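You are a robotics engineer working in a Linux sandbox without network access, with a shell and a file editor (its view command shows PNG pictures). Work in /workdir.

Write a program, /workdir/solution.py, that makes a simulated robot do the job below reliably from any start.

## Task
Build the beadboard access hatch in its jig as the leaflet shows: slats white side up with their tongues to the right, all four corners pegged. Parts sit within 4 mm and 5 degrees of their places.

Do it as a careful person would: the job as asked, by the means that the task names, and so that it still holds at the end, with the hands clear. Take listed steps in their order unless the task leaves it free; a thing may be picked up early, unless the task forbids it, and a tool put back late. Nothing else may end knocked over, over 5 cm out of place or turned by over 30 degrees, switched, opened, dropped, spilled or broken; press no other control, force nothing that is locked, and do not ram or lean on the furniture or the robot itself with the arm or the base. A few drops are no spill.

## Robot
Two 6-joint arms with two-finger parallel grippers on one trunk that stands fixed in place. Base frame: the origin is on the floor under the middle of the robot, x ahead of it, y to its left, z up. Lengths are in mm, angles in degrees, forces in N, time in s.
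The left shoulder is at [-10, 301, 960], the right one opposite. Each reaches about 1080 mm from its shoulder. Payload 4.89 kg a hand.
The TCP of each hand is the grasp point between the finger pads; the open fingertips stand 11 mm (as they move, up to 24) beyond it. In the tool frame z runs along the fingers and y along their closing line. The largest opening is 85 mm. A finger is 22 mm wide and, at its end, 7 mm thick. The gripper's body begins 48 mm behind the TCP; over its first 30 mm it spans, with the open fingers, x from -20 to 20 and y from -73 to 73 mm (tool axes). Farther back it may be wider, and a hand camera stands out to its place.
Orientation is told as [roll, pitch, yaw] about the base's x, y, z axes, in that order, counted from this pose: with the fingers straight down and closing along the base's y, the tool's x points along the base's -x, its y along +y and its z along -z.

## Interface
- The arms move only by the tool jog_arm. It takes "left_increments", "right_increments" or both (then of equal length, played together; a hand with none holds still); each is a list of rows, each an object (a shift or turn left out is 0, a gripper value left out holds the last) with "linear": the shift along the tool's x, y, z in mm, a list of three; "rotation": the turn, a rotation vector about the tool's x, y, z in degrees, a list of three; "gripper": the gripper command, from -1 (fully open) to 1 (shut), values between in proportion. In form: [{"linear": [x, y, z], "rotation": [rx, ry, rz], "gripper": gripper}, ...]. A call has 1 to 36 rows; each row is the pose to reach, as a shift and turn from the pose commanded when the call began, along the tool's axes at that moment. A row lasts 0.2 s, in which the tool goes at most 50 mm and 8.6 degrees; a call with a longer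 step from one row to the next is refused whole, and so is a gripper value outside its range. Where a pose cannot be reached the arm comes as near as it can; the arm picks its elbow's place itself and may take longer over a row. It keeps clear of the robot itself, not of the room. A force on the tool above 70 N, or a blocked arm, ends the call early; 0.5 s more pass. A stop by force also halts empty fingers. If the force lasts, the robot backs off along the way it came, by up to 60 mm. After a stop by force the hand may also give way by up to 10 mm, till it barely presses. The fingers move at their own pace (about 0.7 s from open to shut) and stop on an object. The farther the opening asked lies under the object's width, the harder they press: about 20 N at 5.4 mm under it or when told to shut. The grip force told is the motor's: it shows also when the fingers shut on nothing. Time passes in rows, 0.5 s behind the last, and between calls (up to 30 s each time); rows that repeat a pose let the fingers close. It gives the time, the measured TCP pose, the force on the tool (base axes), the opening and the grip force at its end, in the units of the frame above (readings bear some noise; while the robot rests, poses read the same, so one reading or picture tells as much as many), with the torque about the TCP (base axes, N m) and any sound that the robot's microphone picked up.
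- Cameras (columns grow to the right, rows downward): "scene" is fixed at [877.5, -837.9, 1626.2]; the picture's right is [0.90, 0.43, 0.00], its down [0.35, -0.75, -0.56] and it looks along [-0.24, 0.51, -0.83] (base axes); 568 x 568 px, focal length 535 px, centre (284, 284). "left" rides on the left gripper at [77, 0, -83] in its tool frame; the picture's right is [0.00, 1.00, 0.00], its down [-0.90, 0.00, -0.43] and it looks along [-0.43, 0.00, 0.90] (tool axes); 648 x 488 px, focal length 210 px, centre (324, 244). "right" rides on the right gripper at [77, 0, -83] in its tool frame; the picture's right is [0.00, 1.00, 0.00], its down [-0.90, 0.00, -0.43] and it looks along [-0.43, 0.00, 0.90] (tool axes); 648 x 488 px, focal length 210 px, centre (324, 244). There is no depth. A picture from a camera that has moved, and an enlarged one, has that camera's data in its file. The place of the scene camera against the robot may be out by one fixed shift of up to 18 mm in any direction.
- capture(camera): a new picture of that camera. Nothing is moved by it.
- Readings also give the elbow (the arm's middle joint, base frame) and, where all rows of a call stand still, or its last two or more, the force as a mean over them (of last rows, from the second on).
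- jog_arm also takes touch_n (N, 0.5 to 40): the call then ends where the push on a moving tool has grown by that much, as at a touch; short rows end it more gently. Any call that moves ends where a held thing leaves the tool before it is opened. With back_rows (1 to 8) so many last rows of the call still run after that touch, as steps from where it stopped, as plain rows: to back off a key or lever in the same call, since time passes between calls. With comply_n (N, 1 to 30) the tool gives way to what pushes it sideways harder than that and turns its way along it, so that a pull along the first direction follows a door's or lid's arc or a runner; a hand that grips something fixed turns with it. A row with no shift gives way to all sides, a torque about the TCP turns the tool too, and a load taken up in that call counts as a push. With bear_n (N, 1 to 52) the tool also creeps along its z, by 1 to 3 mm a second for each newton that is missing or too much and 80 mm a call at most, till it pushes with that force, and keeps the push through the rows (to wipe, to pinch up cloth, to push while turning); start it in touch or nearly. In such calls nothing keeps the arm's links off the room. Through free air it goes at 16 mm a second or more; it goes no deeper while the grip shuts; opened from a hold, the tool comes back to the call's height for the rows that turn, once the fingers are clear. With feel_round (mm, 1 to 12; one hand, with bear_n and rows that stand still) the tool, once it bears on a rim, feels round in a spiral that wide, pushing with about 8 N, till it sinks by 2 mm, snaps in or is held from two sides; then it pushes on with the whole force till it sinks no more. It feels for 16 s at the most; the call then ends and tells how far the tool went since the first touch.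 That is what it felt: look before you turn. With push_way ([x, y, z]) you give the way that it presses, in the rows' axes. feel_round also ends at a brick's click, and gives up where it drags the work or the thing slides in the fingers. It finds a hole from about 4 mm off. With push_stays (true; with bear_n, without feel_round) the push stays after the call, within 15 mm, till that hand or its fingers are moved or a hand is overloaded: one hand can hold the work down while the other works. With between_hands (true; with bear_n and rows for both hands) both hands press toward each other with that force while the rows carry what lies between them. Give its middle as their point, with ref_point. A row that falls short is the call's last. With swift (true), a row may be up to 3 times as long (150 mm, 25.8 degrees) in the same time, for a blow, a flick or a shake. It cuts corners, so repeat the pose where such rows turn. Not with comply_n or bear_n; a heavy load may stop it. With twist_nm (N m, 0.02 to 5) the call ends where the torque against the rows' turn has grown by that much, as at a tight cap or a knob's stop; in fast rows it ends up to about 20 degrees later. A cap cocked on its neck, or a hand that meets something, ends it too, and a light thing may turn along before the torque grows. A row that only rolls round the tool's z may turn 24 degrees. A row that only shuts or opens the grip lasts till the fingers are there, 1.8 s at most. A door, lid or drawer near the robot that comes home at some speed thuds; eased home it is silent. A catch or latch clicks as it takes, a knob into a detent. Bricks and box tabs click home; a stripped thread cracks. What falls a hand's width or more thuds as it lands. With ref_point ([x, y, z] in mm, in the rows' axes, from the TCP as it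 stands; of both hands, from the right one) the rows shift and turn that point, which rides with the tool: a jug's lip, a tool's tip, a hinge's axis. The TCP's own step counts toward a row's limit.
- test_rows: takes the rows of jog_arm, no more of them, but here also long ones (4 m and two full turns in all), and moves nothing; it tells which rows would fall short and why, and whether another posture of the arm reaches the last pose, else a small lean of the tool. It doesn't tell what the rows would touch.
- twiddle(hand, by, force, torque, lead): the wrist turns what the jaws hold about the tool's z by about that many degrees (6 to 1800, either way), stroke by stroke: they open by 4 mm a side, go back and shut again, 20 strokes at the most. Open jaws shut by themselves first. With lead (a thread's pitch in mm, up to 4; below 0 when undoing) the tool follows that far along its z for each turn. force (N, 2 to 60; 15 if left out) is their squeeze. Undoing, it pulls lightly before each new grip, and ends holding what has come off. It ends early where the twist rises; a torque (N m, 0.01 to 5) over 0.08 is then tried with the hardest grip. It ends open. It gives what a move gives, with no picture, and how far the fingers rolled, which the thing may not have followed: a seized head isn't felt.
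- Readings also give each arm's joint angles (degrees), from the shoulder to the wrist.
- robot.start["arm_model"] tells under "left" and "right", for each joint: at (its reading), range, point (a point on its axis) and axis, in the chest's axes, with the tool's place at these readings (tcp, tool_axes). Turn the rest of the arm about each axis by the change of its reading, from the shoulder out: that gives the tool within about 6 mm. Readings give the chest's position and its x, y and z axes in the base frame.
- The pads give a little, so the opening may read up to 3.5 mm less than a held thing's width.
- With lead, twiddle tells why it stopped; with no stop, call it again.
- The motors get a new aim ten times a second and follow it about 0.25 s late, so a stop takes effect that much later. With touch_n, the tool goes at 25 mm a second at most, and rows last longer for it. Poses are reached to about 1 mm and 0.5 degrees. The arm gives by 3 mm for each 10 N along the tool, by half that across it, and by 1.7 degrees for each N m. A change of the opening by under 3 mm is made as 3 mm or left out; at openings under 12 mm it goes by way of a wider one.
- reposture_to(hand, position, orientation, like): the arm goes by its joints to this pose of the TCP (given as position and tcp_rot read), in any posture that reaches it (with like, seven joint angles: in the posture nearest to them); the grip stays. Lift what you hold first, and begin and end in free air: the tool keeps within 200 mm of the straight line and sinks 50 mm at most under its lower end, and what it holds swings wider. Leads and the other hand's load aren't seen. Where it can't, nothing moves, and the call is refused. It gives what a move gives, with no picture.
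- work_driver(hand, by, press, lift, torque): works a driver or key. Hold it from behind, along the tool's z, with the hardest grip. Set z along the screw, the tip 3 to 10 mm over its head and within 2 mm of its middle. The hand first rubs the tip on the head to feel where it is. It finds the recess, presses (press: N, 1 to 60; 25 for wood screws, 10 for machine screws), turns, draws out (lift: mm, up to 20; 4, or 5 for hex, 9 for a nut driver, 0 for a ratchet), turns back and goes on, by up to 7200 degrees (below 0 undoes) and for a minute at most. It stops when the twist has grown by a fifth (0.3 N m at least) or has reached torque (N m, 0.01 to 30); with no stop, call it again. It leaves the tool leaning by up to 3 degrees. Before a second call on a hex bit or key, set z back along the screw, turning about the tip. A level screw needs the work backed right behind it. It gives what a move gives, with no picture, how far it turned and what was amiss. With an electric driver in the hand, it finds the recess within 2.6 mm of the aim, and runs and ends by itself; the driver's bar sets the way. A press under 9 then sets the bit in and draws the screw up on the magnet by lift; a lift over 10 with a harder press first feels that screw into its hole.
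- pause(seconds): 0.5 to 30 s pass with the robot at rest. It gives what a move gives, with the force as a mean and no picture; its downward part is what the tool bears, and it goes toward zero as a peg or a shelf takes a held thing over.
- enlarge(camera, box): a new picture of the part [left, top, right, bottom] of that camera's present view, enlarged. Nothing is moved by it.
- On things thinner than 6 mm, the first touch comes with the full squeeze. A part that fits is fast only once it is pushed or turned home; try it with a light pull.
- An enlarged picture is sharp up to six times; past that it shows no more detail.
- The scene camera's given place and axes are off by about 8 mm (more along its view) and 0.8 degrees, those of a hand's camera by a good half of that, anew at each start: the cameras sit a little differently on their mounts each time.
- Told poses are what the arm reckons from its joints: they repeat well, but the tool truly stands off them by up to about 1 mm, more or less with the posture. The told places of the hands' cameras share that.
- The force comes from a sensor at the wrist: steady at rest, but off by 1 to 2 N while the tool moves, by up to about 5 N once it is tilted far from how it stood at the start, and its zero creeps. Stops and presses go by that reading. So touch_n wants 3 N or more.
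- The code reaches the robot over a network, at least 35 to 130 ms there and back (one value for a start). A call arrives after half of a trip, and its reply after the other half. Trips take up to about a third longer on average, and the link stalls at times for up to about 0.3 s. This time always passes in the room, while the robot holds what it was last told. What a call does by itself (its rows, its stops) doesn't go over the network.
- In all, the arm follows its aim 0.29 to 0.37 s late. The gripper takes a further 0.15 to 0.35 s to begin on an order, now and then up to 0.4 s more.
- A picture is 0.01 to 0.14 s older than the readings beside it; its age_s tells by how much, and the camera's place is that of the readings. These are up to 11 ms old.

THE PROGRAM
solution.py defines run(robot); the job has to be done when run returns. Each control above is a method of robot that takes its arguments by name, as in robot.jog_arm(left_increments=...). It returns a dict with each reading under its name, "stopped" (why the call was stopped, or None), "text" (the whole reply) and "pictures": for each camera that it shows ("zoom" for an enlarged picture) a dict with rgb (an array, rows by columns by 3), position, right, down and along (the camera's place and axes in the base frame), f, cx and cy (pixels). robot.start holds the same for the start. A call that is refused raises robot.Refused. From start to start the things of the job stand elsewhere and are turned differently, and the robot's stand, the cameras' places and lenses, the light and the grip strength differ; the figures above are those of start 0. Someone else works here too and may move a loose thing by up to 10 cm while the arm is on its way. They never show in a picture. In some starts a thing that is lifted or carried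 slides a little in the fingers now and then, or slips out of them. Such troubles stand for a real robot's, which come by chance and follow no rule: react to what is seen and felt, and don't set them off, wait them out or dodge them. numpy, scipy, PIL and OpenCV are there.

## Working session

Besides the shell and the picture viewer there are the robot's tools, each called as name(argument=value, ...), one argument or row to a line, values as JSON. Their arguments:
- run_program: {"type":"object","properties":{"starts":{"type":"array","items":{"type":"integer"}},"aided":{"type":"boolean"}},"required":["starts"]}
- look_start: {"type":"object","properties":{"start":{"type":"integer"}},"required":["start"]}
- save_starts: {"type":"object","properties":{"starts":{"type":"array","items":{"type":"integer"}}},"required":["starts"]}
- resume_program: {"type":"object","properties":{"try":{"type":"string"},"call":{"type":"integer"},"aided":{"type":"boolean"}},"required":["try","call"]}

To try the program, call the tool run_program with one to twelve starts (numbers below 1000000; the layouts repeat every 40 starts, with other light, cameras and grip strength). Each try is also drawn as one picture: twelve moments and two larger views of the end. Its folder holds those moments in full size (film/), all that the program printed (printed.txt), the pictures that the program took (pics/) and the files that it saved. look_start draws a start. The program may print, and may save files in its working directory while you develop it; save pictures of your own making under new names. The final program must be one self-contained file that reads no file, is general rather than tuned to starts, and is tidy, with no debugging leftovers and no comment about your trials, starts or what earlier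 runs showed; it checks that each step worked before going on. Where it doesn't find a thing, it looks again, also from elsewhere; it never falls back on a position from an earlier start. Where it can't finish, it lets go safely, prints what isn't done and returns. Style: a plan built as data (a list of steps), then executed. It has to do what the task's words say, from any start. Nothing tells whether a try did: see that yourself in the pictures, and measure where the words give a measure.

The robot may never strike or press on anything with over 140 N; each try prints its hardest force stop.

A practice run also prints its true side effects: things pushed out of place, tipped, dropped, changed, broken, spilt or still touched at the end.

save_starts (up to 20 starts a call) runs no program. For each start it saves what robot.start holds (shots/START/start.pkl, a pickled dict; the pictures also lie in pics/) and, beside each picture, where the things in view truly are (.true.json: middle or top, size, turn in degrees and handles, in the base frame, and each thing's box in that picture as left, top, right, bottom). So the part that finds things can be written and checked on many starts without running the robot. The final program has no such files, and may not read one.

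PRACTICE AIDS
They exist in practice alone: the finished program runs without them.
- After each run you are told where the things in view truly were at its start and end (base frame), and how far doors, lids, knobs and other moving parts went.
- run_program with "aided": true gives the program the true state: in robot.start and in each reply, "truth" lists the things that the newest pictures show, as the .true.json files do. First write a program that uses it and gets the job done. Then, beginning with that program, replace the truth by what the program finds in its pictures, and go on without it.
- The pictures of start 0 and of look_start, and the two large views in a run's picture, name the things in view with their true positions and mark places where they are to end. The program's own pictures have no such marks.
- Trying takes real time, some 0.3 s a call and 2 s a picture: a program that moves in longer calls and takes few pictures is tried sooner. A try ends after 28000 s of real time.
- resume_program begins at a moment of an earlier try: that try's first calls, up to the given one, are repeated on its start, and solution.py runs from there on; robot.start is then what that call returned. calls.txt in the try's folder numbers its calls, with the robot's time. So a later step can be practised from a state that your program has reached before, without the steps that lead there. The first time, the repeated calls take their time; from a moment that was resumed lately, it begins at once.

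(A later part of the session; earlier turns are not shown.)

```bash
cd /workdir && cat dev/build.sh dev/head.py && wc -l src/*.py && cat src/g_job.py
```

```text
#!/bin/bash
cd /workdir; for f in dev/head.py src/[a-z]_*.py; do cat $f; echo; echo; done > solution.py; python3 -c "import ast;ast.parse(open('/workdir/solution.py').read())"
import copy
import itertools
from collections import namedtuple
import pickle
import cv2
import numpy as np
from numpy.lib.stride_tricks import sliding_window_view
from scipy.spatial.transform import Rotation
np.set_printoptions(precision=2, suppress=True, linewidth=200)
class DBG:
    views, lines = [], []
    def view(v):
        DBG.views.append(dict(rgb=v.rgb.astype(np.uint8), f=v.f, centre=v.centre, told=v.told, tool=v.tool, camera=v.camera, clear=v.clear.astype(np.uint8)))
        log("   [pic %d]" % (len(DBG.views) - 1))
    def save(job):
        pickle.dump(dict(views=DBG.views, frame=job.arm.frame, mount=job.hand.mount), open("dbg.pkl", "wb"))
        open("log.txt", "w").write("\n".join(DBG.lines) + "\n")
        DBG.views.clear(); DBG.lines.clear()
def log(*a): DBG.lines.append(" ".join("%.2f" % x if isinstance(x, float) else str(x) for x in a))
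def six(T): return np.r_[T[:3, 3], rotation_of(T)]
   73 src/a_geometry.py
  140 src/b_arm.py
  225 src/c_view.py
  247 src/d_things.py
  111 src/e_grips.py
  244 src/f_hand.py
  418 src/g_job.py
 1458 total
# ---------------------------------------------------------------- the job

Part = namedtuple("Part", "name shape pose")

LEFT_STILE = Part("left stile", STILE, shift(22.5) @ turn(z=90))
RIGHT_STILE = Part("right stile", STILE, shift(227.5) @ turn(z=-90))
RAILS = [Part("near rail", RAIL, shift(125, -87.5) @ turn(z=180)), Part("far rail", RAIL, shift(125, 87.5))]
SLATS = [Part(f"slat {n + 1}", SLAT, shift(60.5 + 42.2 * n, 0, PLATE_TOP) @ turn(z=90)) for n in range(4)]

TESTOFF = np.array([1.6, 0, 0])
BAR_VIEWS = [hand_at(-150, -20, 280), hand_at(-260, -20, 260, 180), hand_at(-180, -100, 200), hand_at(-180, 60, 200),
             hand_at(120, -40, 260)]
SLAT_VIEWS = [hand_at(300, -30, 190, 180, 25), hand_at(290, -140, 150, 180, 25), hand_at(300, 40, 150, 180, 25),
              hand_at(120, -40, 260, 180)]
PEG_VIEWS = [hand_at(170, -130, 190, 90), hand_at(-10, -50, 190, 90), hand_at(330, -60, 190, 90),
             hand_at(150, 60, 230, 90), hand_at(-180, -60, 220, 90)]


def on_bench(x, y):
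    return within(x, y, (-450, 640), (-260, 175)) & ~within(x, y, (290, 640), (145, 175))


def in_the_way(pose):
    """Whether a thing lies on the jig or in front of it."""
    return bool(within(*pose[:2, 3], (-40, 320), (-260, 175)))


class Job:
    """The steps of the job. A step that raises Trouble can be begun anew after `recover`."""

    def __init__(self, robot):
        self.robot, self.hand = robot, Hand(robot)
        self.arm = self.hand.arm
        self.built = {}       # the parts that are in their places, by name, as (shape, pose)
        self.vacated = []     # where boards lay flat, as (shape, pose): room to set things down
        self.tried = []       # the places of things reached for in the present step
        self.left_at = None   # where the fingers lost or put down a thing that is yet to be built in
        self.released = None  # where they let go of the part that is yet to be seated
        self.stuck = set()    # the corners whose holes have a peg in them
        self.block = None

    def attempt(self, title, step, details):
        """Carries a step out, with a few fresh beginnings; tells whether it worked."""
        self.tried = []
        for _ in range(5):
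            try:
                step(self, *details)
                return True
            except (Trouble, self.robot.Refused) as trouble:
                print(f"Trouble with '{title}': {trouble}")
                log("  TROUBLE", str(trouble)[:160], self.arm.pose[:3, 3], self.arm.gap)
                self.recover()
        return False

    def recover(self):
        """Leaves the hand empty and in free air."""
        hand = self.hand
        for _ in range(3):
            try:
                if hand.holds():
                    self.set_aside()
                elif hand.load is not None:
                    self.left_at, hand.load = hand.carried, None
                self.arm.fly(hand.aloft(self.arm.aim))
                return
            except (Trouble, self.robot.Refused) as trouble:
                print("Trouble with freeing the hand:", trouble)

    def get_ready(self):
        other = Arm(self.robot, "left")
        other.fly(at_height(other.aim, max(1100.0, other.aim[2, 3])), hand_at(300, 520, 1150))
        self.hand.find_jig()

    def stand_clear(self):
        self.arm.move(raised(self.arm.aim, 60))

    # ------------------------------------------------------------ finding and fetching

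    def obstacles(self):
        return FIXTURES + [solid_of(shape, pose) for shape, pose in self.built.values()]

    def unbuilt(self, view):
        return view.without(shape.box(pose, 1.0) for shape, pose in self.built.values())

    def views(self, poses):
        """Views from these poses in turn; after a mishap, first from over the place where the thing was left."""
        if self.left_at is not None:
            poses = [hand_at(self.left_at[0, 3], self.left_at[1, 3] + 50, 190, 90), *poses]
        return (self.hand.look(pose) for pose in poses if self.arm.reaches(pose))

    def tries_at(self, point):
        return sum(np.linalg.norm((point - earlier)[:2]) < 12 for earlier in self.tried)

    def choose_board(self, shape, yaw):
        """The loose board of this shape that is best to take: its pose and the obstacles round it."""
        poses, level = (SLAT_VIEWS, BATTEN_TOP) if shape is SLAT else (BAR_VIEWS, BENCH)
        astray = self.left_at is not None
        options = []
        for view in self.views(poses):
            for z in (level, 8.0, HATCH_TOP) if astray else (level,):
                boards = boards_in(self.unbuilt(view) if z < HATCH_TOP else view, like(shape), z, on_bench)
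                boards = [(kind, pose) for kind, pose in boards
                          if all(apart(pose, built)[0] > 15 for _, built in self.built.values())]
                log("  seen", z, [(kind.name, *pose[:3, 3].round().tolist(), round(heading(pose)), round(slope(pose))) for kind, pose in boards])
                for kind, pose in boards:
                    if kind is shape:
                        obstacles = self.obstacles() + [solid_of(*other) for other in boards if other[1] is not pose]
                        merit = best_grip(shape, pose, yaw, obstacles)[0] if self.hand.within_reach(shape, pose) else -1
                        merit += 4 * in_the_way(pose) - 5 * self.tries_at(pose[:3, 3]) - pose[1, 3] / 500
                        options.append((merit, pose, obstacles))
                if any(kind is shape for kind, _ in boards):
                    break
            if any(merit > -3 for merit, _, _ in options):
                break
        if not options:
            raise Trouble(f"no loose {shape.name} was found")
        return max(options, key=lambda option: option[0])[1:]

    def set_aside(self):
        """Puts what the fingers hold down where a board has lain; gives its pose there."""
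        hand = self.hand
        shape, now = hand.load, hand.carried
        if shape is PEG:  # as nearly lying as may be, with its head toward the robot
            tools = [hand_at(0, 0, 0, yaw, lean) for lean in range(0, 46, 15) for yaw in (90, -90, 0, 180)]
            attitude = min((tool @ hand.held for tool in tools), key=lambda T: round(T[1, 2] - T[2, 2] / 8, 1))
        places = [pose for kind, pose in self.vacated[::-1] if kind is not SLAT or shape is SLAT]
        for place in places + [shift(260) @ turn(z=90)] * (RIGHT_STILE.name not in self.built):
            place = place @ turn(z=180 * (abs(heading(inverse(place) @ now)) > 90))
            pose = shift(*(place - attitude)[:3, 3]) @ attitude if shape is PEG else place @ turn(x=roll(now))
            pose = raised(pose, place[2, 3] - shape.box(pose)[:, 2].min())
            if self.arm.reaches(hand.aloft(pose @ inverse(hand.held))) and hand.put_down(pose):
                self.left_at = pose
                return pose if shape is PEG else place
        raise Trouble(f"there is no room to put the {shape.name} down")

    def bring(self, part, place, yaw):
        """Fetches a board for this part and holds it over a place, with the hand at this yaw."""
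        hand, shape = self.hand, part.shape
        yaw = round(yaw - heading(place)) % 360
        for _ in range(4):
            pose, obstacles = self.choose_board(shape, yaw)
            self.left_at = None
            if hand.within_reach(shape, pose):
                break
            hand.draw_nearer(shape, pose)
        else:
            raise Trouble(f"the {shape.name} cannot be drawn within reach")
        self.tried.append(pose[:3, 3])
        pose = hand.take_board(shape, pose, yaw, obstacles)
        if abs(roll(pose)) > 6:
            hand.take_board(shape, self.set_aside(), yaw, self.obstacles())
        elif slope(pose) < 2.5 and pose[2, 3] < BATTEN_TOP + 2 and not in_the_way(pose):
            self.vacated.append((shape, pose))
        hand.see_board()
        hand.travel(at_height(place, 33) @ inverse(hand.held))
        view = hand.see_board()
        log("  jig here", *(lambda f: (six(f[0]), f[1]))(refine(JIG, [self.unbuilt(view).without([shape.box(hand.carried, 1.0)])], np.eye(4), (1, 1, 0.3, 0, 0, 0.5), (3, 2, 1.5))))

    # ------------------------------------------------------------ building

    def lower(self, place, above, force):
        """Lowers the board to the jig's floor; where it catches, it is tried a little aside."""
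        hand, arm = self.hand, self.arm
        for _ in range(6):
            arm.line_up(at_height(place, above) @ inverse(hand.held))
            arm.touches(at_height(place, -6) @ inverse(hand.held), force)
            log("  lowered", hand.carried[:3, 3] - [*place[:2, 3], 0], heading(inverse(place) @ hand.carried), arm.force, arm.moment)
            if abs(hand.carried[2, 3]) < 1.2 and hand.holds():
                return
            hand.see_board()
            caught = hand.carried
            log("  caught", caught[:3, 3] - [*place[:2, 3], 0], "pitch", np.degrees(caught[2, 0]))
            if hand.load.box(caught)[:, 2].max() < hand.load.size[2] + 2.5:
                return
            if abs(caught[2, 0]) > 0.02:
                place = place @ shift(x=-0.8 * np.sign(caught[2, 0]))
            else:
                inward = np.sign(apply(inverse(place), (125, 0, 0))[1])
                place = place @ shift(y=0.7 * (inward if caught[2, 3] > PLATE_TOP + 1 else -inward))
            arm.move(raised(arm.aim, 10))
        raise Trouble(f"the {hand.load.name} does not go down into the jig")

    def slide(self, way, force):
        """Slides the board till it meets something; gives its pose then."""
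        self.arm.touches(shift(*way) @ self.arm.aim, force)
        log("  slid", np.array(way), bool(self.arm.stopped), self.hand.carried[:3, 3], heading(self.hand.carried), self.arm.force, self.arm.moment)
        return self.hand.carried

    def leave(self):
        self.released, self.left_at = self.hand.carried[0, 3], None
        self.hand.let_go(self.hand.load.size[1] + 7)

    def middle(self):
        """The y midway between the two rails."""
        return np.mean([self.built[rail.name][1][1, 3] for rail in RAILS])

    def lay_stile(self, part):
        place = shift(0.3) @ part.pose
        self.bring(part, place, 90)
        self.lower(place, 13, 10.0)
        self.arm.move(raised(self.arm.aim, 1))
        self.slide((-6, 0, 0), 5.0)
        self.leave()

    def slide_rail(self, part):
        side = np.sign(part.pose[1, 3])
        place = shift(31, -0.4 * side) @ part.pose
        self.bring(part, place, 0)
        self.lower(place, 13, 10.0)
        self.arm.move(raised(self.arm.aim, 0.3))
        self.slide((0, 6 * side, 0), 8.0)
        for aside, up in ((0, 0), (-0.6, 0.4), (0.6, -0.4), (1.2, 0)):
            start = self.arm.aim
            if self.slide((-42, 0, 0), 8.0)[0, 3] < part.pose[0, 3] + 5:
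                break
            self.arm.move(shift(0, aside * side, up) @ start)
        self.leave()

    def slide_slat(self, part):
        hand, arm = self.hand, self.arm
        place = shift(238.5, self.middle()) @ turn(z=90)
        self.bring(part, place, 90)
        self.lower(place, 20, 5.0)
        tips = apply(inverse(hand.held), (0, 0, tip_length(arm.gap)))[2]
        if not 0.6 < tips < 3.5 or slope(hand.held) > 2:
            hand.regrip(SLAT.grip_height)
            self.lower(place, 4, 5.0)
        floor = arm.pose[2, 3]
        for up in (0, -0.7, 0.7, 0, -1.3, 1.3):
            start = at_height(place @ inverse(hand.held), floor + PLATE_TOP + up)
            arm.line_up(start)
            log("  level", arm.pose[2, 3] - floor - PLATE_TOP, hand.carried[1, 3])
            if self.slide((part.pose[0, 3] + 18 - place[0, 3], 0, 0), 10.0)[0, 3] < 215:
                return self.leave()
            arm.move(start)
        raise Trouble("the slat does not enter the rails' grooves")

    def slide_stile(self, part):
        hand, arm = self.hand, self.arm
        place = shift(30, self.middle()) @ part.pose
        self.bring(part, place, 90)
        self.lower(place, 20, 10.0)
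        hand.regrip(18.3)
        for _ in range(6):
            arm.line_up(at_height(place @ inverse(hand.held), arm.aim[2, 3]))
            log("  lined", hand.carried[:3, 3], heading(hand.carried))
            reached = self.slide((part.pose[0, 3] - 12 - place[0, 3], 0, 0), 15.0)
            if reached[0, 3] < part.pose[0, 3] + 5:
                return self.leave()
            place = shift(y=0.7 * np.sign(heading(inverse(place) @ reached))) @ place
            arm.move(shift(place[0, 3] - reached[0, 3]) @ arm.aim)
            hand.see_board()
        raise Trouble("the stile does not go onto the tenons")

    def seat(self, part):
        """Looks where the part lies, and pushes it home to the left till it is in its place."""
        shape, home = part.shape, part.pose
        half = np.ptp(shape.box(home)[:, 0]) / 2
        for force in (12.0, 20.0, 30.0, None):
            x = self.released
            view = self.hand.look(hand_at(x + half - 15, 0.45 * home[1, 3] + 35, 105, 90))
            view = view if part is RIGHT_STILE else self.unbuilt(view)
            fits = [refine(shape.outline, [view], shift(guess - home[0, 3]) @ home, (3, 3, 0, 0, 0, 1), (5, 3, 2, 1.5))
                    for guess in (x, x - 5, x + 5, home[0, 3])]
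            pose, support = max(fits, key=lambda found: found[1] + shape.marked(view, found[0]))
            log("  check", (pose - home)[:3, 3], heading(inverse(home) @ pose), support, shape.marked(view, pose))
            if support < 0.4 or shape.marked(view, pose) < 0.5 * shape.clear_mark:
                raise Trouble(f"the {part.name} is not seen in the jig")
            distance, angle = apart(pose, home)
            if pose[0, 3] < home[0, 3] + 1.3 and distance < 3 and angle < 2 or force is None and distance < 3 and angle < 2:
                self.built[part.name] = shape, pose
                return
            if force:
                tips = pose[0, 3] + half + 13, home[1, 3], PLATE_TOP + 1.5
                self.released = self.hand.push(tips, (home[0, 3] - pose[0, 3] - 20, 0, 0), force)[0] - half - 6
        raise Trouble(f"the {part.name} does not go home")

    # ------------------------------------------------------------ pegging

    def loose_pegs(self):
        """Rough places of the loose pegs, the best to take first."""
        options = []
        for view in self.views(PEG_VIEWS):
            seated = [view.project(pose[:3, 3]) for shape, pose in self.built.values() if shape is PEG]
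            pixels = [pixel for _, pixel in peg_patches(view, self.hand.floor_red)
                      if all(np.linalg.norm(pixel - other) > 10 for other in seated)]
            places = [place for place in (view.on_level(pixel, 8.0) for pixel in pixels) if on_bench(*place[:2])]
            if self.block is None:
                bare = view.without(box_corners((-13, 13), (-13, 13), (-12, 20)) + place for place in places)
                blocks = boards_in(bare, [BLOCK], BENCH, lambda x, y: within(x, y, (0, 250), (-250, -135)))
                self.block = at_height(levelled(blocks[0][1]), BENCH) if blocks else None
                log("  block", self.block if self.block is None else six(self.block))
            log("  pegs", np.array(places).round().tolist())
            options += [p for p in places if all(np.linalg.norm(p - other) > 12 for other in options)]
            if any(not self.tries_at(place) for place in options):
                break
        if not options:
            raise Trouble("no loose peg was found")
        return sorted(options, key=lambda place: (self.tries_at(place), abs(place[0] - 170)))

    def fetch_peg(self):
        """Takes a loose peg by its head; one that lies awkwardly is first moved to the open bench."""
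        hand = self.hand
        near, *others = self.loose_pegs()
        self.tried.append(near)
        self.left_at = None
        obstacles = self.obstacles() + [solid((-10, 10), (-10, 10), (-20, 16), shift(*place)) for place in others]
        if self.block is not None:
            obstacles.append(solid_of(BLOCK, self.block))
        for _ in range(2):
            pose = hand.find_peg(near)
            tool, opening, room = roomiest(head_grips(pose), obstacles)
            log("  grip plan", room, opening, tool is not None and six(tool @ FINGERS_DOWN))
            direct = room > 0.8 and self.arm.reaches(tool)
            if not direct:
                tool, opening, room = roomiest(rough_grips(pose), obstacles)
                log("  rough plan", room, opening, six(tool @ FINGERS_DOWN))
            hand.travel(raised(tool, 26), opening)
            hand.take(PEG, pose, tool, opening, SHUT)
            if direct:
                return
            near = self.set_aside()[:3, 3]
        raise Trouble("the peg cannot be gripped by its head")

    def set_peg(self, hole):
        """Sticks the held peg into the hole and lets go."""
        hand, arm = self.hand, self.arm

        def ease(yaw):
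            tool = upright(hand.held, hole - [0, 0, 8], yaw)
            return arm.reaches(tool), min(clearance(tool, 24, self.obstacles()), 4.0)

        yaw = max((90, 45, 135, 0, 180, -45, -90), key=ease)
        felt = False
        for aside in ((0, 0), (0, 0), (1.3, 0), (-1.3, 0), (0, 1.3), (0, -1.3)):
            hand.travel(upright(hand.held, hole + [0, 0, 13], yaw))
            view = hand.close_up(hole + [0, 0, 17], 32)
            hand.see_peg(view, felt)
            beside = view.without(apply(hand.carried, points) for points in (PEG.shank, PEG.head))
            seen, support = refine(HOLE, [beside], shift(*hole), (2, 2, 0, 0, 0, 0), (3, 3, 2, 1.2))
            log("  hole", seen[:3, 3] - hole, support, yaw)
            if support > 0.7:
                hole = seen[:3, 3]
            tool = upright(hand.held, hole + [*aside, 0] + TESTOFF, yaw)
            arm.line_up(tool, (0, 1), (0, 0, 1), (3.0, 4.0, 5.0, 2.5))
            log("  at", apply(hand.carried, [0, 0, PEG.tip]) - hole, hand.carried[:3, 2])
            deepest = min(19.0, apply(tool, hand_points(15))[:, 2].min() - HATCH_TOP - 1.5)
            arm.touches(at_height(arm.aim, tool[2, 3] - deepest), 12.0, 1.5)
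            tip = apply(hand.carried, [0, 0, PEG.tip]) - hole
            log("  sunk", tip, deepest, arm.force, bool(arm.stopped))
            if tip[2] > -4.5:
                arm.jog([arm.aim] * 2, bear_n=12, feel_round=3, push_way=(-arm.aim[2, :3]).tolist())
                tip = apply(hand.carried, [0, 0, PEG.tip]) - hole
                log("  felt", tip, arm.force, arm.stopped)
            if tip[2] < -4.5 and hand.holds():
                self.left_at = None
                return hand.let_go(24)
            hand.held, felt = hand.held @ shift(z=-tip[2]), True
        raise Trouble("the peg does not go into its hole")

    def close_joint(self, hole):
        """Brings the holes of stile and tenon into line: pushes the joint shut and its two ends flush."""
        side = np.sign(hole[1])
        self.hand.push((264, 68 * side, FENCE_TOP + 1.5), (-24, 0, 0), 20.0)
        self.hand.push((hole[0], 126 * side, FENCE_TOP + 1.5), (0, -14 * side, 0), 8.0)

    def peg_corner(self, stile, end):
        hand, arm = self.hand, self.arm
        name = f"peg {end} of the {stile.name}"
        hole = apply(self.built[stile.name][1], (91.5 * end, -9.5, HATCH_TOP))
        if name not in self.stuck:
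            self.fetch_peg()
            self.set_peg(hole)
            self.stuck.add(name)
        seated = shift(*hole) @ shift(z=4)
        top = hand_at(*apply(seated, (0, 0, PEG.top + tip_length(SHUT))), 90)
        for force in (10.0, 20.0, 30.0, 40.0, 10.0):
            hand.travel(raised(top, 26), SHUT)
            arm.touches(raised(top, -8 - force / 2), force, 1.5)
            proud = arm.pose[2, 3] - top[2, 3]
            log("  pressed", force, proud, arm.force, bool(arm.stopped))
            arm.move(raised(top, 26))
            if proud < -5:
                self.stuck.remove(name)
                raise Trouble("the peg has left its hole")
            if proud < 1:
                self.built[name] = PEG, seated
                return
            if force in (10.0, 30.0):
                self.close_joint(hole)
        raise Trouble("the peg does not go home")


PLAN = [
    ("find the jig", Job.get_ready, ()),
    ("lay the left stile into the jig", Job.lay_stile, (LEFT_STILE,)),
    ("seat the left stile", Job.seat, (LEFT_STILE,)),
    *[step for part, slide_in in [*((rail, Job.slide_rail) for rail in RAILS), *((slat, Job.slide_slat) for slat in SLATS),
                                  (RIGHT_STILE, Job.slide_stile)]
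      for step in ((f"slide in {part.name}", slide_in, (part,)), (f"seat {part.name}", Job.seat, (part,)))],
    ("peg the far left corner", Job.peg_corner, (LEFT_STILE, 1)),
    ("peg the far right corner", Job.peg_corner, (RIGHT_STILE, -1)),
    ("peg the near left corner", Job.peg_corner, (LEFT_STILE, -1)),
    ("peg the near right corner", Job.peg_corner, (RIGHT_STILE, 1)),
]


def run(robot):
    job = Job(robot)
    try:  # dev
      for number, (title, step, details) in enumerate(PLAN):
        log("==", title)
        if not job.attempt(title, step, details):
            print("Not done:", "; ".join(title for title, _, _ in PLAN[number:]))
            break
      job.stand_clear()
    finally:  # dev
      DBG.save(job)
```

```bash
cd /workdir && cat src/a_geometry.py src/b_arm.py src/f_hand.py
```

```text
# ---------------------------------------------------------------- geometry
# A pose is a 4 x 4 matrix; lengths are in mm and angles in degrees.

FINGERS_DOWN = np.diag([-1.0, 1.0, -1.0, 1.0])


def shift(x=0.0, y=0.0, z=0.0):
    T = np.eye(4)
    T[:3, 3] = x, y, z
    return T


def turn(x=0.0, y=0.0, z=0.0):
    """The pose turned by a rotation vector."""
    T = np.eye(4)
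    T[:3, :3] = cv2.Rodrigues(np.radians([x, y, z]).astype(float))[0]
    return T


def nudge(six):
    return shift(*six[:3]) @ turn(*six[3:])


def inverse(T):
    return np.linalg.inv(T)


def apply(T, points):
    return np.asarray(points, float) @ T[:3, :3].T + T[:3, 3]


def rotation_of(T):
    return Rotation.from_matrix(T[:3, :3]).as_rotvec(degrees=True)


def apart(A, B):
    """Distance and angle between two poses."""
    D = inverse(A) @ B
    return np.linalg.norm(D[:3, 3]), np.linalg.norm(rotation_of(D))


def heading(T):
    return np.degrees(np.arctan2(T[1, 0] - T[0, 1], T[0, 0] + T[1, 1]))


def slope(T):
    return np.degrees(np.arccos(min(1.0, abs(T[2, 2]))))


def roll(T):
    """How far a pose is turned about its own x axis out of level."""
    return np.degrees(np.arctan2(T[2, 1], T[2, 2]))


def levelled(T):
    return shift(*T[:3, 3]) @ turn(z=heading(T))


def raised(T, height):
    return shift(z=height) @ T


def at_height(T, z):
    return raised(T, z - T[2, 3])


def hand_at(x, y, z, yaw=0.0, lean=0.0):
    """A tool pose; at yaw 0 the camera is on the -x side, and a positive lean lifts it."""
    return shift(x, y, z) @ turn(z=yaw) @ turn(y=lean) @ FINGERS_DOWN


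def box_corners(x, y, z):
    return np.array([[a, b, c] for a in x for b in y for c in z], float)
# ---------------------------------------------------------------- the arm

class Trouble(Exception):
    """A step did not work out."""


def tip_length(gap):
    """How far the fingertips stand beyond the TCP at this opening."""
    return np.interp(gap, [0, 15, 30, 47, 55, 65, 85], [24.1, 24.5, 23.7, 21.7, 20.3, 17.9, 11.2])


class Arm:
    """One arm. Its poses and forces are told in `frame`, which is at first the base frame."""

    def __init__(self, robot, side):
        self.robot, self.side = robot, side
        self.model = robot.start["arm_model"][side]
        self.frame = np.eye(4)
        self.chest = shift(*robot.start["chest position"])
        self.chest[:3, :3] = np.transpose(robot.start["chest axes"])
        self.read(robot.start)
        self.aim, self.readings = self.pose, 1

    def work_in(self, frame):
        """Goes over to another frame, given in the present one."""
        self.frame = self.frame @ frame
        self.chest, self.pose, self.aim = (inverse(frame) @ T for T in (self.chest, self.pose, self.aim))

    def read(self, reply):
        side = self.side
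        pose = shift(*reply[side + "_position"])
        pose[:3, :3] = Rotation.from_euler("xyz", reply[side + "_tcp_rot"], degrees=True).as_matrix()
        self.pose = inverse(self.frame) @ pose @ FINGERS_DOWN
        self.force = (reply.get(side + "_mean force") or reply[side + "_wrist_force"]) @ self.frame[:3, :3]
        self.moment = reply[side + "_moment"] @ self.frame[:3, :3]
        self.gap, self.squeeze = reply[side + "_finger_gap"], reply[side + "_finger_force"]
        self.stopped = reply["stopped"]

    def forward(self, joints):
        """The tool's pose at these joint angles, and its Jacobian."""
        T, lines = self.chest, []
        for angle, point, axis in zip(joints - self.model["at"], self.model["point"], self.model["axis"]):
            lines.append((apply(T, point), T[:3, :3] @ axis))
            T = T @ shift(*point) @ turn(*np.multiply(axis, angle)) @ shift(*np.negative(point))
        tool = shift(*self.model["tcp"])
        tool[:3, :3] = np.transpose(self.model["tool_axes"])
        T = T @ tool
        points, axes = np.array(lines).transpose(1, 0, 2)
        return T, np.hstack([np.radians(np.cross(axes, T[:3, 3] - points)), axes]).T

    def reaches(self, target):
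        """Whether the arm gets there with a bent elbow and its joints well within their ranges."""
        joints = np.array(self.model["at"], float)
        for _ in range(40):
            T, J = self.forward(joints)
            miss = np.r_[target[:3, 3] - T[:3, 3], rotation_of(target @ inverse(T))]
            if np.abs(miss).max() < 0.3:
                break
            step = np.linalg.solve(J.T @ J + 0.002 * np.eye(len(joints)), J.T @ miss)
            joints += step * min(1.0, 25 / np.abs(step).max())
            joints[3] = max(joints[3], 8.0)
        else:
            return False
        joints[-1] = (joints[-1] + 180) % 360 - 180
        low, high = np.transpose(self.model["range"])
        inside = (joints > low + 6) & (joints < high - 6) | (low == high)
        return bool(inside.all() and joints[3] > 16 and 30 < joints[5] < 150)

    def yaw_of(self, T):
        """The tool's yaw, counted so that the wrist does not pass its end stop."""
        x, y = T[:2, 3] - apply(self.chest, self.model["point"][0])[:2]
        middle = np.degrees(np.arctan2(y, x) - np.arcsin(min(1.0, 134 / np.hypot(x, y))))
        return (heading(T @ FINGERS_DOWN) - middle + 180) % 360 - 180 + middle

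    def between(self, A, B, pace):
        """Poses on the straight way from A to B, at most `pace` mm and 8 degrees apart."""
        yaws = self.yaw_of(A), self.yaw_of(B)
        leans = [turn(z=-yaw) @ shift(*-T[:3, 3]) @ T for yaw, T in zip(yaws, (A, B))]
        lean = rotation_of(inverse(leans[0]) @ leans[1])
        way = B[:3, 3] - A[:3, 3]
        count = int(max(np.linalg.norm(way) / pace, (abs(yaws[1] - yaws[0]) + np.linalg.norm(lean)) / 8)) + 1
        return [shift(*A[:3, 3] + s * way) @ turn(z=yaws[0] + s * (yaws[1] - yaws[0])) @ leans[0] @ turn(*s * lean)
                for s in np.arange(1, count + 1) / count]

    def jog(self, poses, gap=None, **options):
        """One call through these poses; tells whether it ran to its end.

        Rows count from the commanded pose, which the readings show only roughly, so it is tracked as `aim`.
        """
        rows = []
        for T in poses:
            step = inverse(self.aim) @ T
            rows.append({"linear": step[:3, 3].tolist(), "rotation": rotation_of(step).tolist()})
            if gap is not None:
                rows[-1]["gripper"] = float(np.clip(1 - gap / 42.5, -1, 1))
        self.read(self.robot.jog_arm(**{self.side + "_increments": rows}, **options))
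        start, self.aim = self.aim, poses[-1]
        if self.stopped and "touch_n" in options:
            way = (self.aim - start)[:3, 3]
            self.aim = shift(*way * (way @ (self.pose - self.aim)[:3, 3]) / (way @ way + 1e-9)) @ self.aim
            self.readings = min(self.readings, 2)
        distance, angle = apart(self.pose, self.aim)
        if distance > 8 or angle > 4 or "bear_n" in options or self.stopped and "touch_n" not in options:
            self.aim, self.readings = self.pose, 1
        return not self.stopped

    def move(self, *targets, pace=45.0, gap=None, **options):
        """Goes straight from target to target; tells whether it arrived without a stop."""
        poses = [self.aim]
        for target in targets:
            poses += self.between(poses[-1], target, pace)
        poses = poses[1:] + poses[-1:]
        while len(poses) > 36:
            if not self.jog(poses[:30], gap, **options):
                return False
            poses = poses[30:]
        return self.jog(poses, gap, **options)

    def fly(self, *targets, **options):
        """A move through free air, after which the reading also corrects the tracked aim."""
        if not self.move(*targets, **options):
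            raise Trouble("the hand was stopped on its way: " + str(self.stopped))
        self.readings = min(self.readings + 1, 6)
        miss = inverse(self.aim) @ self.pose
        self.aim = self.aim @ nudge(np.r_[miss[:3, 3], rotation_of(miss)] / self.readings)

    def touches(self, target, force=4.0, pace=2.0):
        """Goes slowly and straight toward the target; tells whether it met something first."""
        return not self.move(target, pace=pace, touch_n=force)

    def line_up(self, target, exact=(1,), free=(1, 0, 0), offsets=(0.0, 0.8, -0.8, 1.6)):
        """Goes to the target. As the arm moves in small jumps, it tries places along the `free` way
        till the `exact` coordinates are right."""
        for offset in offsets:
            self.fly(shift(*np.multiply(free, offset)) @ target)
            if np.linalg.norm((self.pose - target)[exact, 3]) < 0.4 * len(exact) ** 0.7:
                break

    def open_to(self, gap):
        self.jog([self.aim] * 3, gap)
# ---------------------------------------------------------------- seeing and handling

SKY = 41.0     # above this height the hand and its load clear the hatch and all pegs
SHUT = 0.0


class Hand:
    """The working arm with its camera: looks, takes, carries and lets go."""

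    def __init__(self, robot):
        self.robot, self.arm = robot, Arm(robot, "right")
        self.mount = np.eye(4)              # how the camera truly sits
        self.lens = self.floor_red = None
        self.load = self.held = None        # the kind of thing in the fingers, and its pose in the tool's frame
        self.asked = SHUT                   # the opening asked for to squeeze it

    @property
    def carried(self):
        return self.arm.pose @ self.held

    def holds(self):
        return self.load is not None and self.arm.gap > self.asked + 3

    def picture(self):
        picture = self.robot.capture(camera="right")["pictures"]["right"]
        view = View(picture, self.arm.pose, self.arm.gap, self.arm.frame, self.mount)
        self.lens = view, inverse(view.tool) @ view.camera
        DBG.view(view)
        return view

    def close_up(self, point, radius):
        """An enlarged picture of what lies within a radius of the point."""
        view, seat = self.lens
        camera = self.arm.pose @ seat
        height, width = view.clear.shape
        half = np.clip(radius * view.f / apply(inverse(camera), point)[2], height / 12, height / 2)
        half = np.array([half * width / height, half])
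        middle = np.clip(view.project(point, camera), half, [width, height] - half)
        box = [int(round(v)) for v in (*middle - half, *middle + half)]
        picture = self.robot.enlarge(camera="right", box=box)["pictures"]["zoom"]
        view = View(picture, self.arm.pose, self.arm.gap, self.arm.frame, self.mount)
        DBG.view(view)
        return view

    def aloft(self, tool):
        """The same pose, raised if need be till the hand and its load pass over everything."""
        points = hand_points(15)
        if self.load is not None:
            points = np.vstack([points, self.load.box(self.held)])
        return raised(tool, max(0.0, SKY - apply(tool, points)[:, 2].min()))

    def travel(self, target, gap=None):
        """Goes up, over and down to the target. The hand turns upright and well in front of the leaflet."""
        arm, way = self.arm, []
        if apart(arm.aim, target)[1] > 10 or np.linalg.norm((target - arm.aim)[:2, 3]) > 15:
            way = [self.aloft(arm.aim), self.aloft(target)]
        if abs(arm.yaw_of(target) - arm.yaw_of(arm.aim)) > 30:
            way[1:1] = [self.aloft(hand_at(min(T[0, 3], 300), min(T[1, 3], 10), T[2, 3], arm.yaw_of(T))) for T in way]
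        way = [T for T, after in zip(way, way[1:] + [target]) if max(apart(T, after)) > 0.5]
        arm.fly(*way, target, gap=gap)

    def look(self, pose, gap=85):
        self.travel(pose, gap)
        return self.picture()

    def find_jig(self):
        """Finds the jig, and with it how the camera sits; from then on the arm works in the jig's frame."""
        arm = self.arm
        arm.work_in(inverse(arm.frame))
        arm.fly(at_height(arm.aim, max(1060.0, arm.aim[2, 3])))
        for x, y, yaw in ((620, -200, 0), (700, -350, 45), (560, -120, 90), (720, -260, 0)):
            arm.fly(hand_at(x, y, 1060, yaw))
            jig = jig_in(self.picture(), 752.0)
            if jig is not None:
                break
        else:
            raise Trouble("the jig was not found")
        arm.work_in(jig)
        poses = hand_at(140, 0, 150), hand_at(125, -60, 120, -90, 25), hand_at(50, 0, 120, 180, 25), hand_at(125, 30, 130, 90)
        views = [self.look(pose) for pose in poses]

        def calibrate(pose, height_spread, reaches):
            for view in views:
                view.camera = view.told
            numbers, support = fit(JIG, views, lambda n: pose @ shift(*n[:3]) @ turn(z=n[3]),
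                                   (20, 20, height_spread, 3, 6, 6, 6, 1, 1, 1), reaches, lambda n: nudge(n[4:]))
            log("  calib", numbers, support)
            if support < 0.6:
                raise Trouble("the jig's edges were not clear")
            return pose @ shift(*numbers[:3]) @ turn(z=numbers[3]), nudge(numbers[4:])

        jig, self.mount = calibrate(np.eye(4), 10, (14, 8, 4, 3, 2, 1.5))
        on_plate = jig @ hand_at(150, 0, PLATE_TOP + tip_length(SHUT), 90)
        self.travel(raised(on_plate, 8), SHUT)
        if not arm.touches(raised(on_plate, -6), pace=1.5):
            raise Trouble("the jig's plate was not felt")
        log("  plate felt", arm.pose[2, 3] - on_plate[2, 3], arm.force)
        jig = raised(jig, arm.pose[2, 3] - on_plate[2, 3])
        arm.fly(raised(arm.aim, 40))
        jig, self.mount = calibrate(jig, 0.1, (10, 6, 4, 3, 2, 1.5))
        self.floor_red = floor_redness(views, jig)
        arm.work_in(jig)

    def take(self, shape, pose, tool, opening, asked):
        """Comes down round a thing from just over it, shuts the fingers and lifts it."""
        arm = self.arm
        if arm.touches(tool, 5.0, 3.0) and arm.pose[2, 3] > tool[2, 3] + 1.5:
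            log("  met", arm.pose[2, 3] - tool[2, 3], arm.stopped)
            raise Trouble(f"the fingers met something beside the {shape.name}")
        arm.open_to(asked)
        self.load, self.held, self.asked = shape, inverse(arm.pose) @ pose, asked
        log("  grip", arm.gap, arm.squeeze, arm.force, six(inverse(tool) @ arm.pose))
        if not self.holds() or arm.gap > opening - 1.5:
            self.let_go(opening)
            raise Trouble(f"the fingers did not get the {shape.name}")
        arm.fly(raised(arm.aim, 30), pace=15.0)

    def let_go(self, gap):
        self.arm.open_to(gap)
        self.load = None
        self.arm.move(raised(self.arm.aim, 25))

    def put_down(self, pose):
        """Sets the load down in this pose and lets go; tells whether the place was free."""
        tool = pose @ inverse(self.held)
        self.travel(self.aloft(tool))
        self.arm.touches(raised(tool, -8), 4.0, 4.0)
        log("  put down", pose[:3, 3], self.arm.pose[2, 3] - tool[2, 3])
        if self.arm.pose[2, 3] > tool[2, 3] + 8:
            return False
        self.let_go(self.arm.gap + 9)
        return True

    def within_reach(self, shape, pose):
        tool = hand_at(*pose[:3, 3]) @ shift(z=-tip_length(shape.size[1]))
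        return self.arm.reaches(tool) and self.arm.reaches(raised(tool, 70))

    def draw_nearer(self, shape, pose):
        """Sets two fingertips lightly on a board that is too far off to grip, and draws it toward the bench's front."""
        arm = self.arm
        way = next((way for way in range(20, 240, 20) if self.within_reach(shape, shift(y=15 - way) @ pose)), 120)
        along = (heading(pose) + 90) % 180 - 90
        for lean, skew in itertools.product(range(20, 51, 5), (0, 20)):
            opening = 46 if skew == 0 and abs(along) < 25 else 14
            yaw = -90 - skew + along * (abs(along) < 25)
            tool = hand_at(*apply(pose, (0, 0, shape.size[2])), yaw, lean) @ shift(11, 0, -tip_length(opening))
            if (skew == 0 or lean == 50) and arm.reaches(tool) and arm.reaches(self.aloft(tool)):
                break
        else:
            raise Trouble(f"the {shape.name} is out of reach")
        self.travel(raised(tool, 18), opening)
        if not arm.touches(raised(tool, -9), 4.0):
            raise Trouble(f"the {shape.name} is not where it was seen")
        log("  drawing", lean, skew, way, arm.pose[2, 3] - tool[2, 3], arm.force)
        arm.move(raised(arm.aim, -1.5))
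        log("    pressed", arm.pose[2, 3] - tool[2, 3], arm.force)
        arm.touches(shift(y=-way) @ arm.aim, 15.0, 5.0)
        log("    drawn", (arm.pose - tool)[:3, 3], arm.force, arm.stopped)
        arm.fly(self.aloft(arm.aim))

    def take_board(self, shape, pose, yaw, obstacles):
        """Takes a board with the hand at this yaw to it; gives where it lay."""
        width = shape.size[1]
        for _ in range(3):
            merit, grip = best_grip(shape, pose, yaw, obstacles)
            view = self.look(raised(tool_on(shape, pose, grip), 52), width + 12)
            kind, seen, support, marked = read_board(view, like(shape), pose, (8, 5, 5, 6, 6, 5), (9, 5, 3, 2, 1.5))
            log("  hover", kind.name, six(inverse(pose) @ seen), support, marked, "z %.1f slope %.1f" % (seen[2, 3], slope(seen)), merit, tuple(grip))
            if kind is not shape or support < 0.66 or marked < shape.clear_mark:
                raise Trouble(f"the {shape.name} is not where it was seen")
            settled = max(apart(pose, seen)) < 8
            pose = levelled(seen) if slope(seen) < 2.5 else seen
            if settled:
                break
        else:
            raise Trouble(f"the {shape.name} could not be made out")
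        tool = tool_on(shape, pose, grip)
        self.arm.fly(raised(tool, shape.box(pose)[:, 2].max() + 5 - tool[2, 3] + tip_length(width)), gap=width + grip.room)
        self.take(shape, pose, tool, width + grip.room, width - 12)
        return pose

    def see_board(self):
        """Looks how the board sits in the fingers now; gives the view."""
        view = self.picture()
        fits = (refine(self.load.outline, [view], self.carried @ turn(y=pitch), (8, 1, 3, 1.5, 6, 1), (9, 5, 3, 2, 1.5))
                for pitch in (0, -10, 10))
        pose, support = next((found for found in fits if found[1] > 0.6), (None, 0))
        if pose is None or not self.holds():
            raise Trouble(f"the {self.load.name} is not in the fingers as it should be")
        log("  in hand", six(inverse(self.carried) @ pose), support, "gap", self.arm.gap)
        self.held = inverse(view.tool) @ pose
        return view

    def regrip(self, height):
        """Lets go of the board, which lies on the jig's floor, and takes it anew with the fingertips at this height."""
        arm, width = self.arm, self.load.size[1]
        pose = at_height(levelled(self.carried), 0.0)
        arm.open_to(width + 6)
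        arm.move(hand_at(*arm.pose[:2, 3], height + tip_length(width), heading(arm.pose @ FINGERS_DOWN)))
        arm.open_to(self.asked)
        self.held = inverse(arm.pose) @ pose
        self.see_board()

    def push(self, tips, way, force):
        """Pushes with the shut fingers, whose tips come down at the given point; gives where they stop."""
        arm = self.arm
        tool = hand_at(*tips, 90) @ shift(z=-tip_length(SHUT))
        self.travel(at_height(tool, HATCH_TOP + 5 + tip_length(SHUT)), SHUT)
        if arm.touches(tool, 5.0, 4.0):
            raise Trouble("the fingers met something on their way down")
        arm.touches(shift(*way) @ tool, force)
        end = arm.pose[:3, 3].copy()
        log("  push", end, arm.force, bool(arm.stopped))
        back = shift(*-4 * np.divide(way, np.linalg.norm(way))) @ arm.aim
        arm.move(back, self.aloft(back))
        return end

    def find_peg(self, near):
        """The pose of the peg near this point, from two close views."""
        over = hand_at(near[0], near[1], 66, 90 if near[1] < 20 else 0)
        views = []
        for pose in (over @ shift(x=-CAMERA_ON_TOOL[0]), over):
            self.travel(pose, 60)
            views.append(self.close_up(near, 38))
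        pose = read_peg(views, near, self.floor_red)
        if pose is None:
            raise Trouble("the peg is not where it was seen")
        return pose

    def see_peg(self, view, felt):
        """Looks how the peg sits in the fingers now. One view leaves open how far it is from the camera:
        unless its height was just felt, it is taken to have slid along its axis rather than across."""
        across, axis = np.array([0.0, 1.0, 0.0]), self.held[:3, 2] * [1, 0, 1]
        axis /= np.linalg.norm(axis)
        start = shift(self.held[0, 3], 0, self.held[2, 3])
        start[:3, :3] = np.transpose([np.cross(across, axis), across, axis])
        spread = (2.5, 0.7, 0.3, 1.5, 8, 0) if felt else (0.6, 0.7, 4, 1.5, 8, 0)
        fits = [refine(PEG, [view], view.tool @ start @ shift(z=-slid) @ turn(y=pitch), spread, (5, 4, 3, 2, 1.2))
                for slid in ((0,) if felt else (0, 5)) for pitch in (0, -14, 14)]
        pose, support = max(fits, key=lambda found: round(found[1], 1))
        log("  peg in hand", six(inverse(view.tool @ start) @ pose), support, self.arm.gap, np.array([f[1] for f in fits]))
        if not self.holds():
            raise Trouble("the peg is no longer in the fingers")
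        self.held = inverse(view.tool) @ pose if support > 0.5 else start
```

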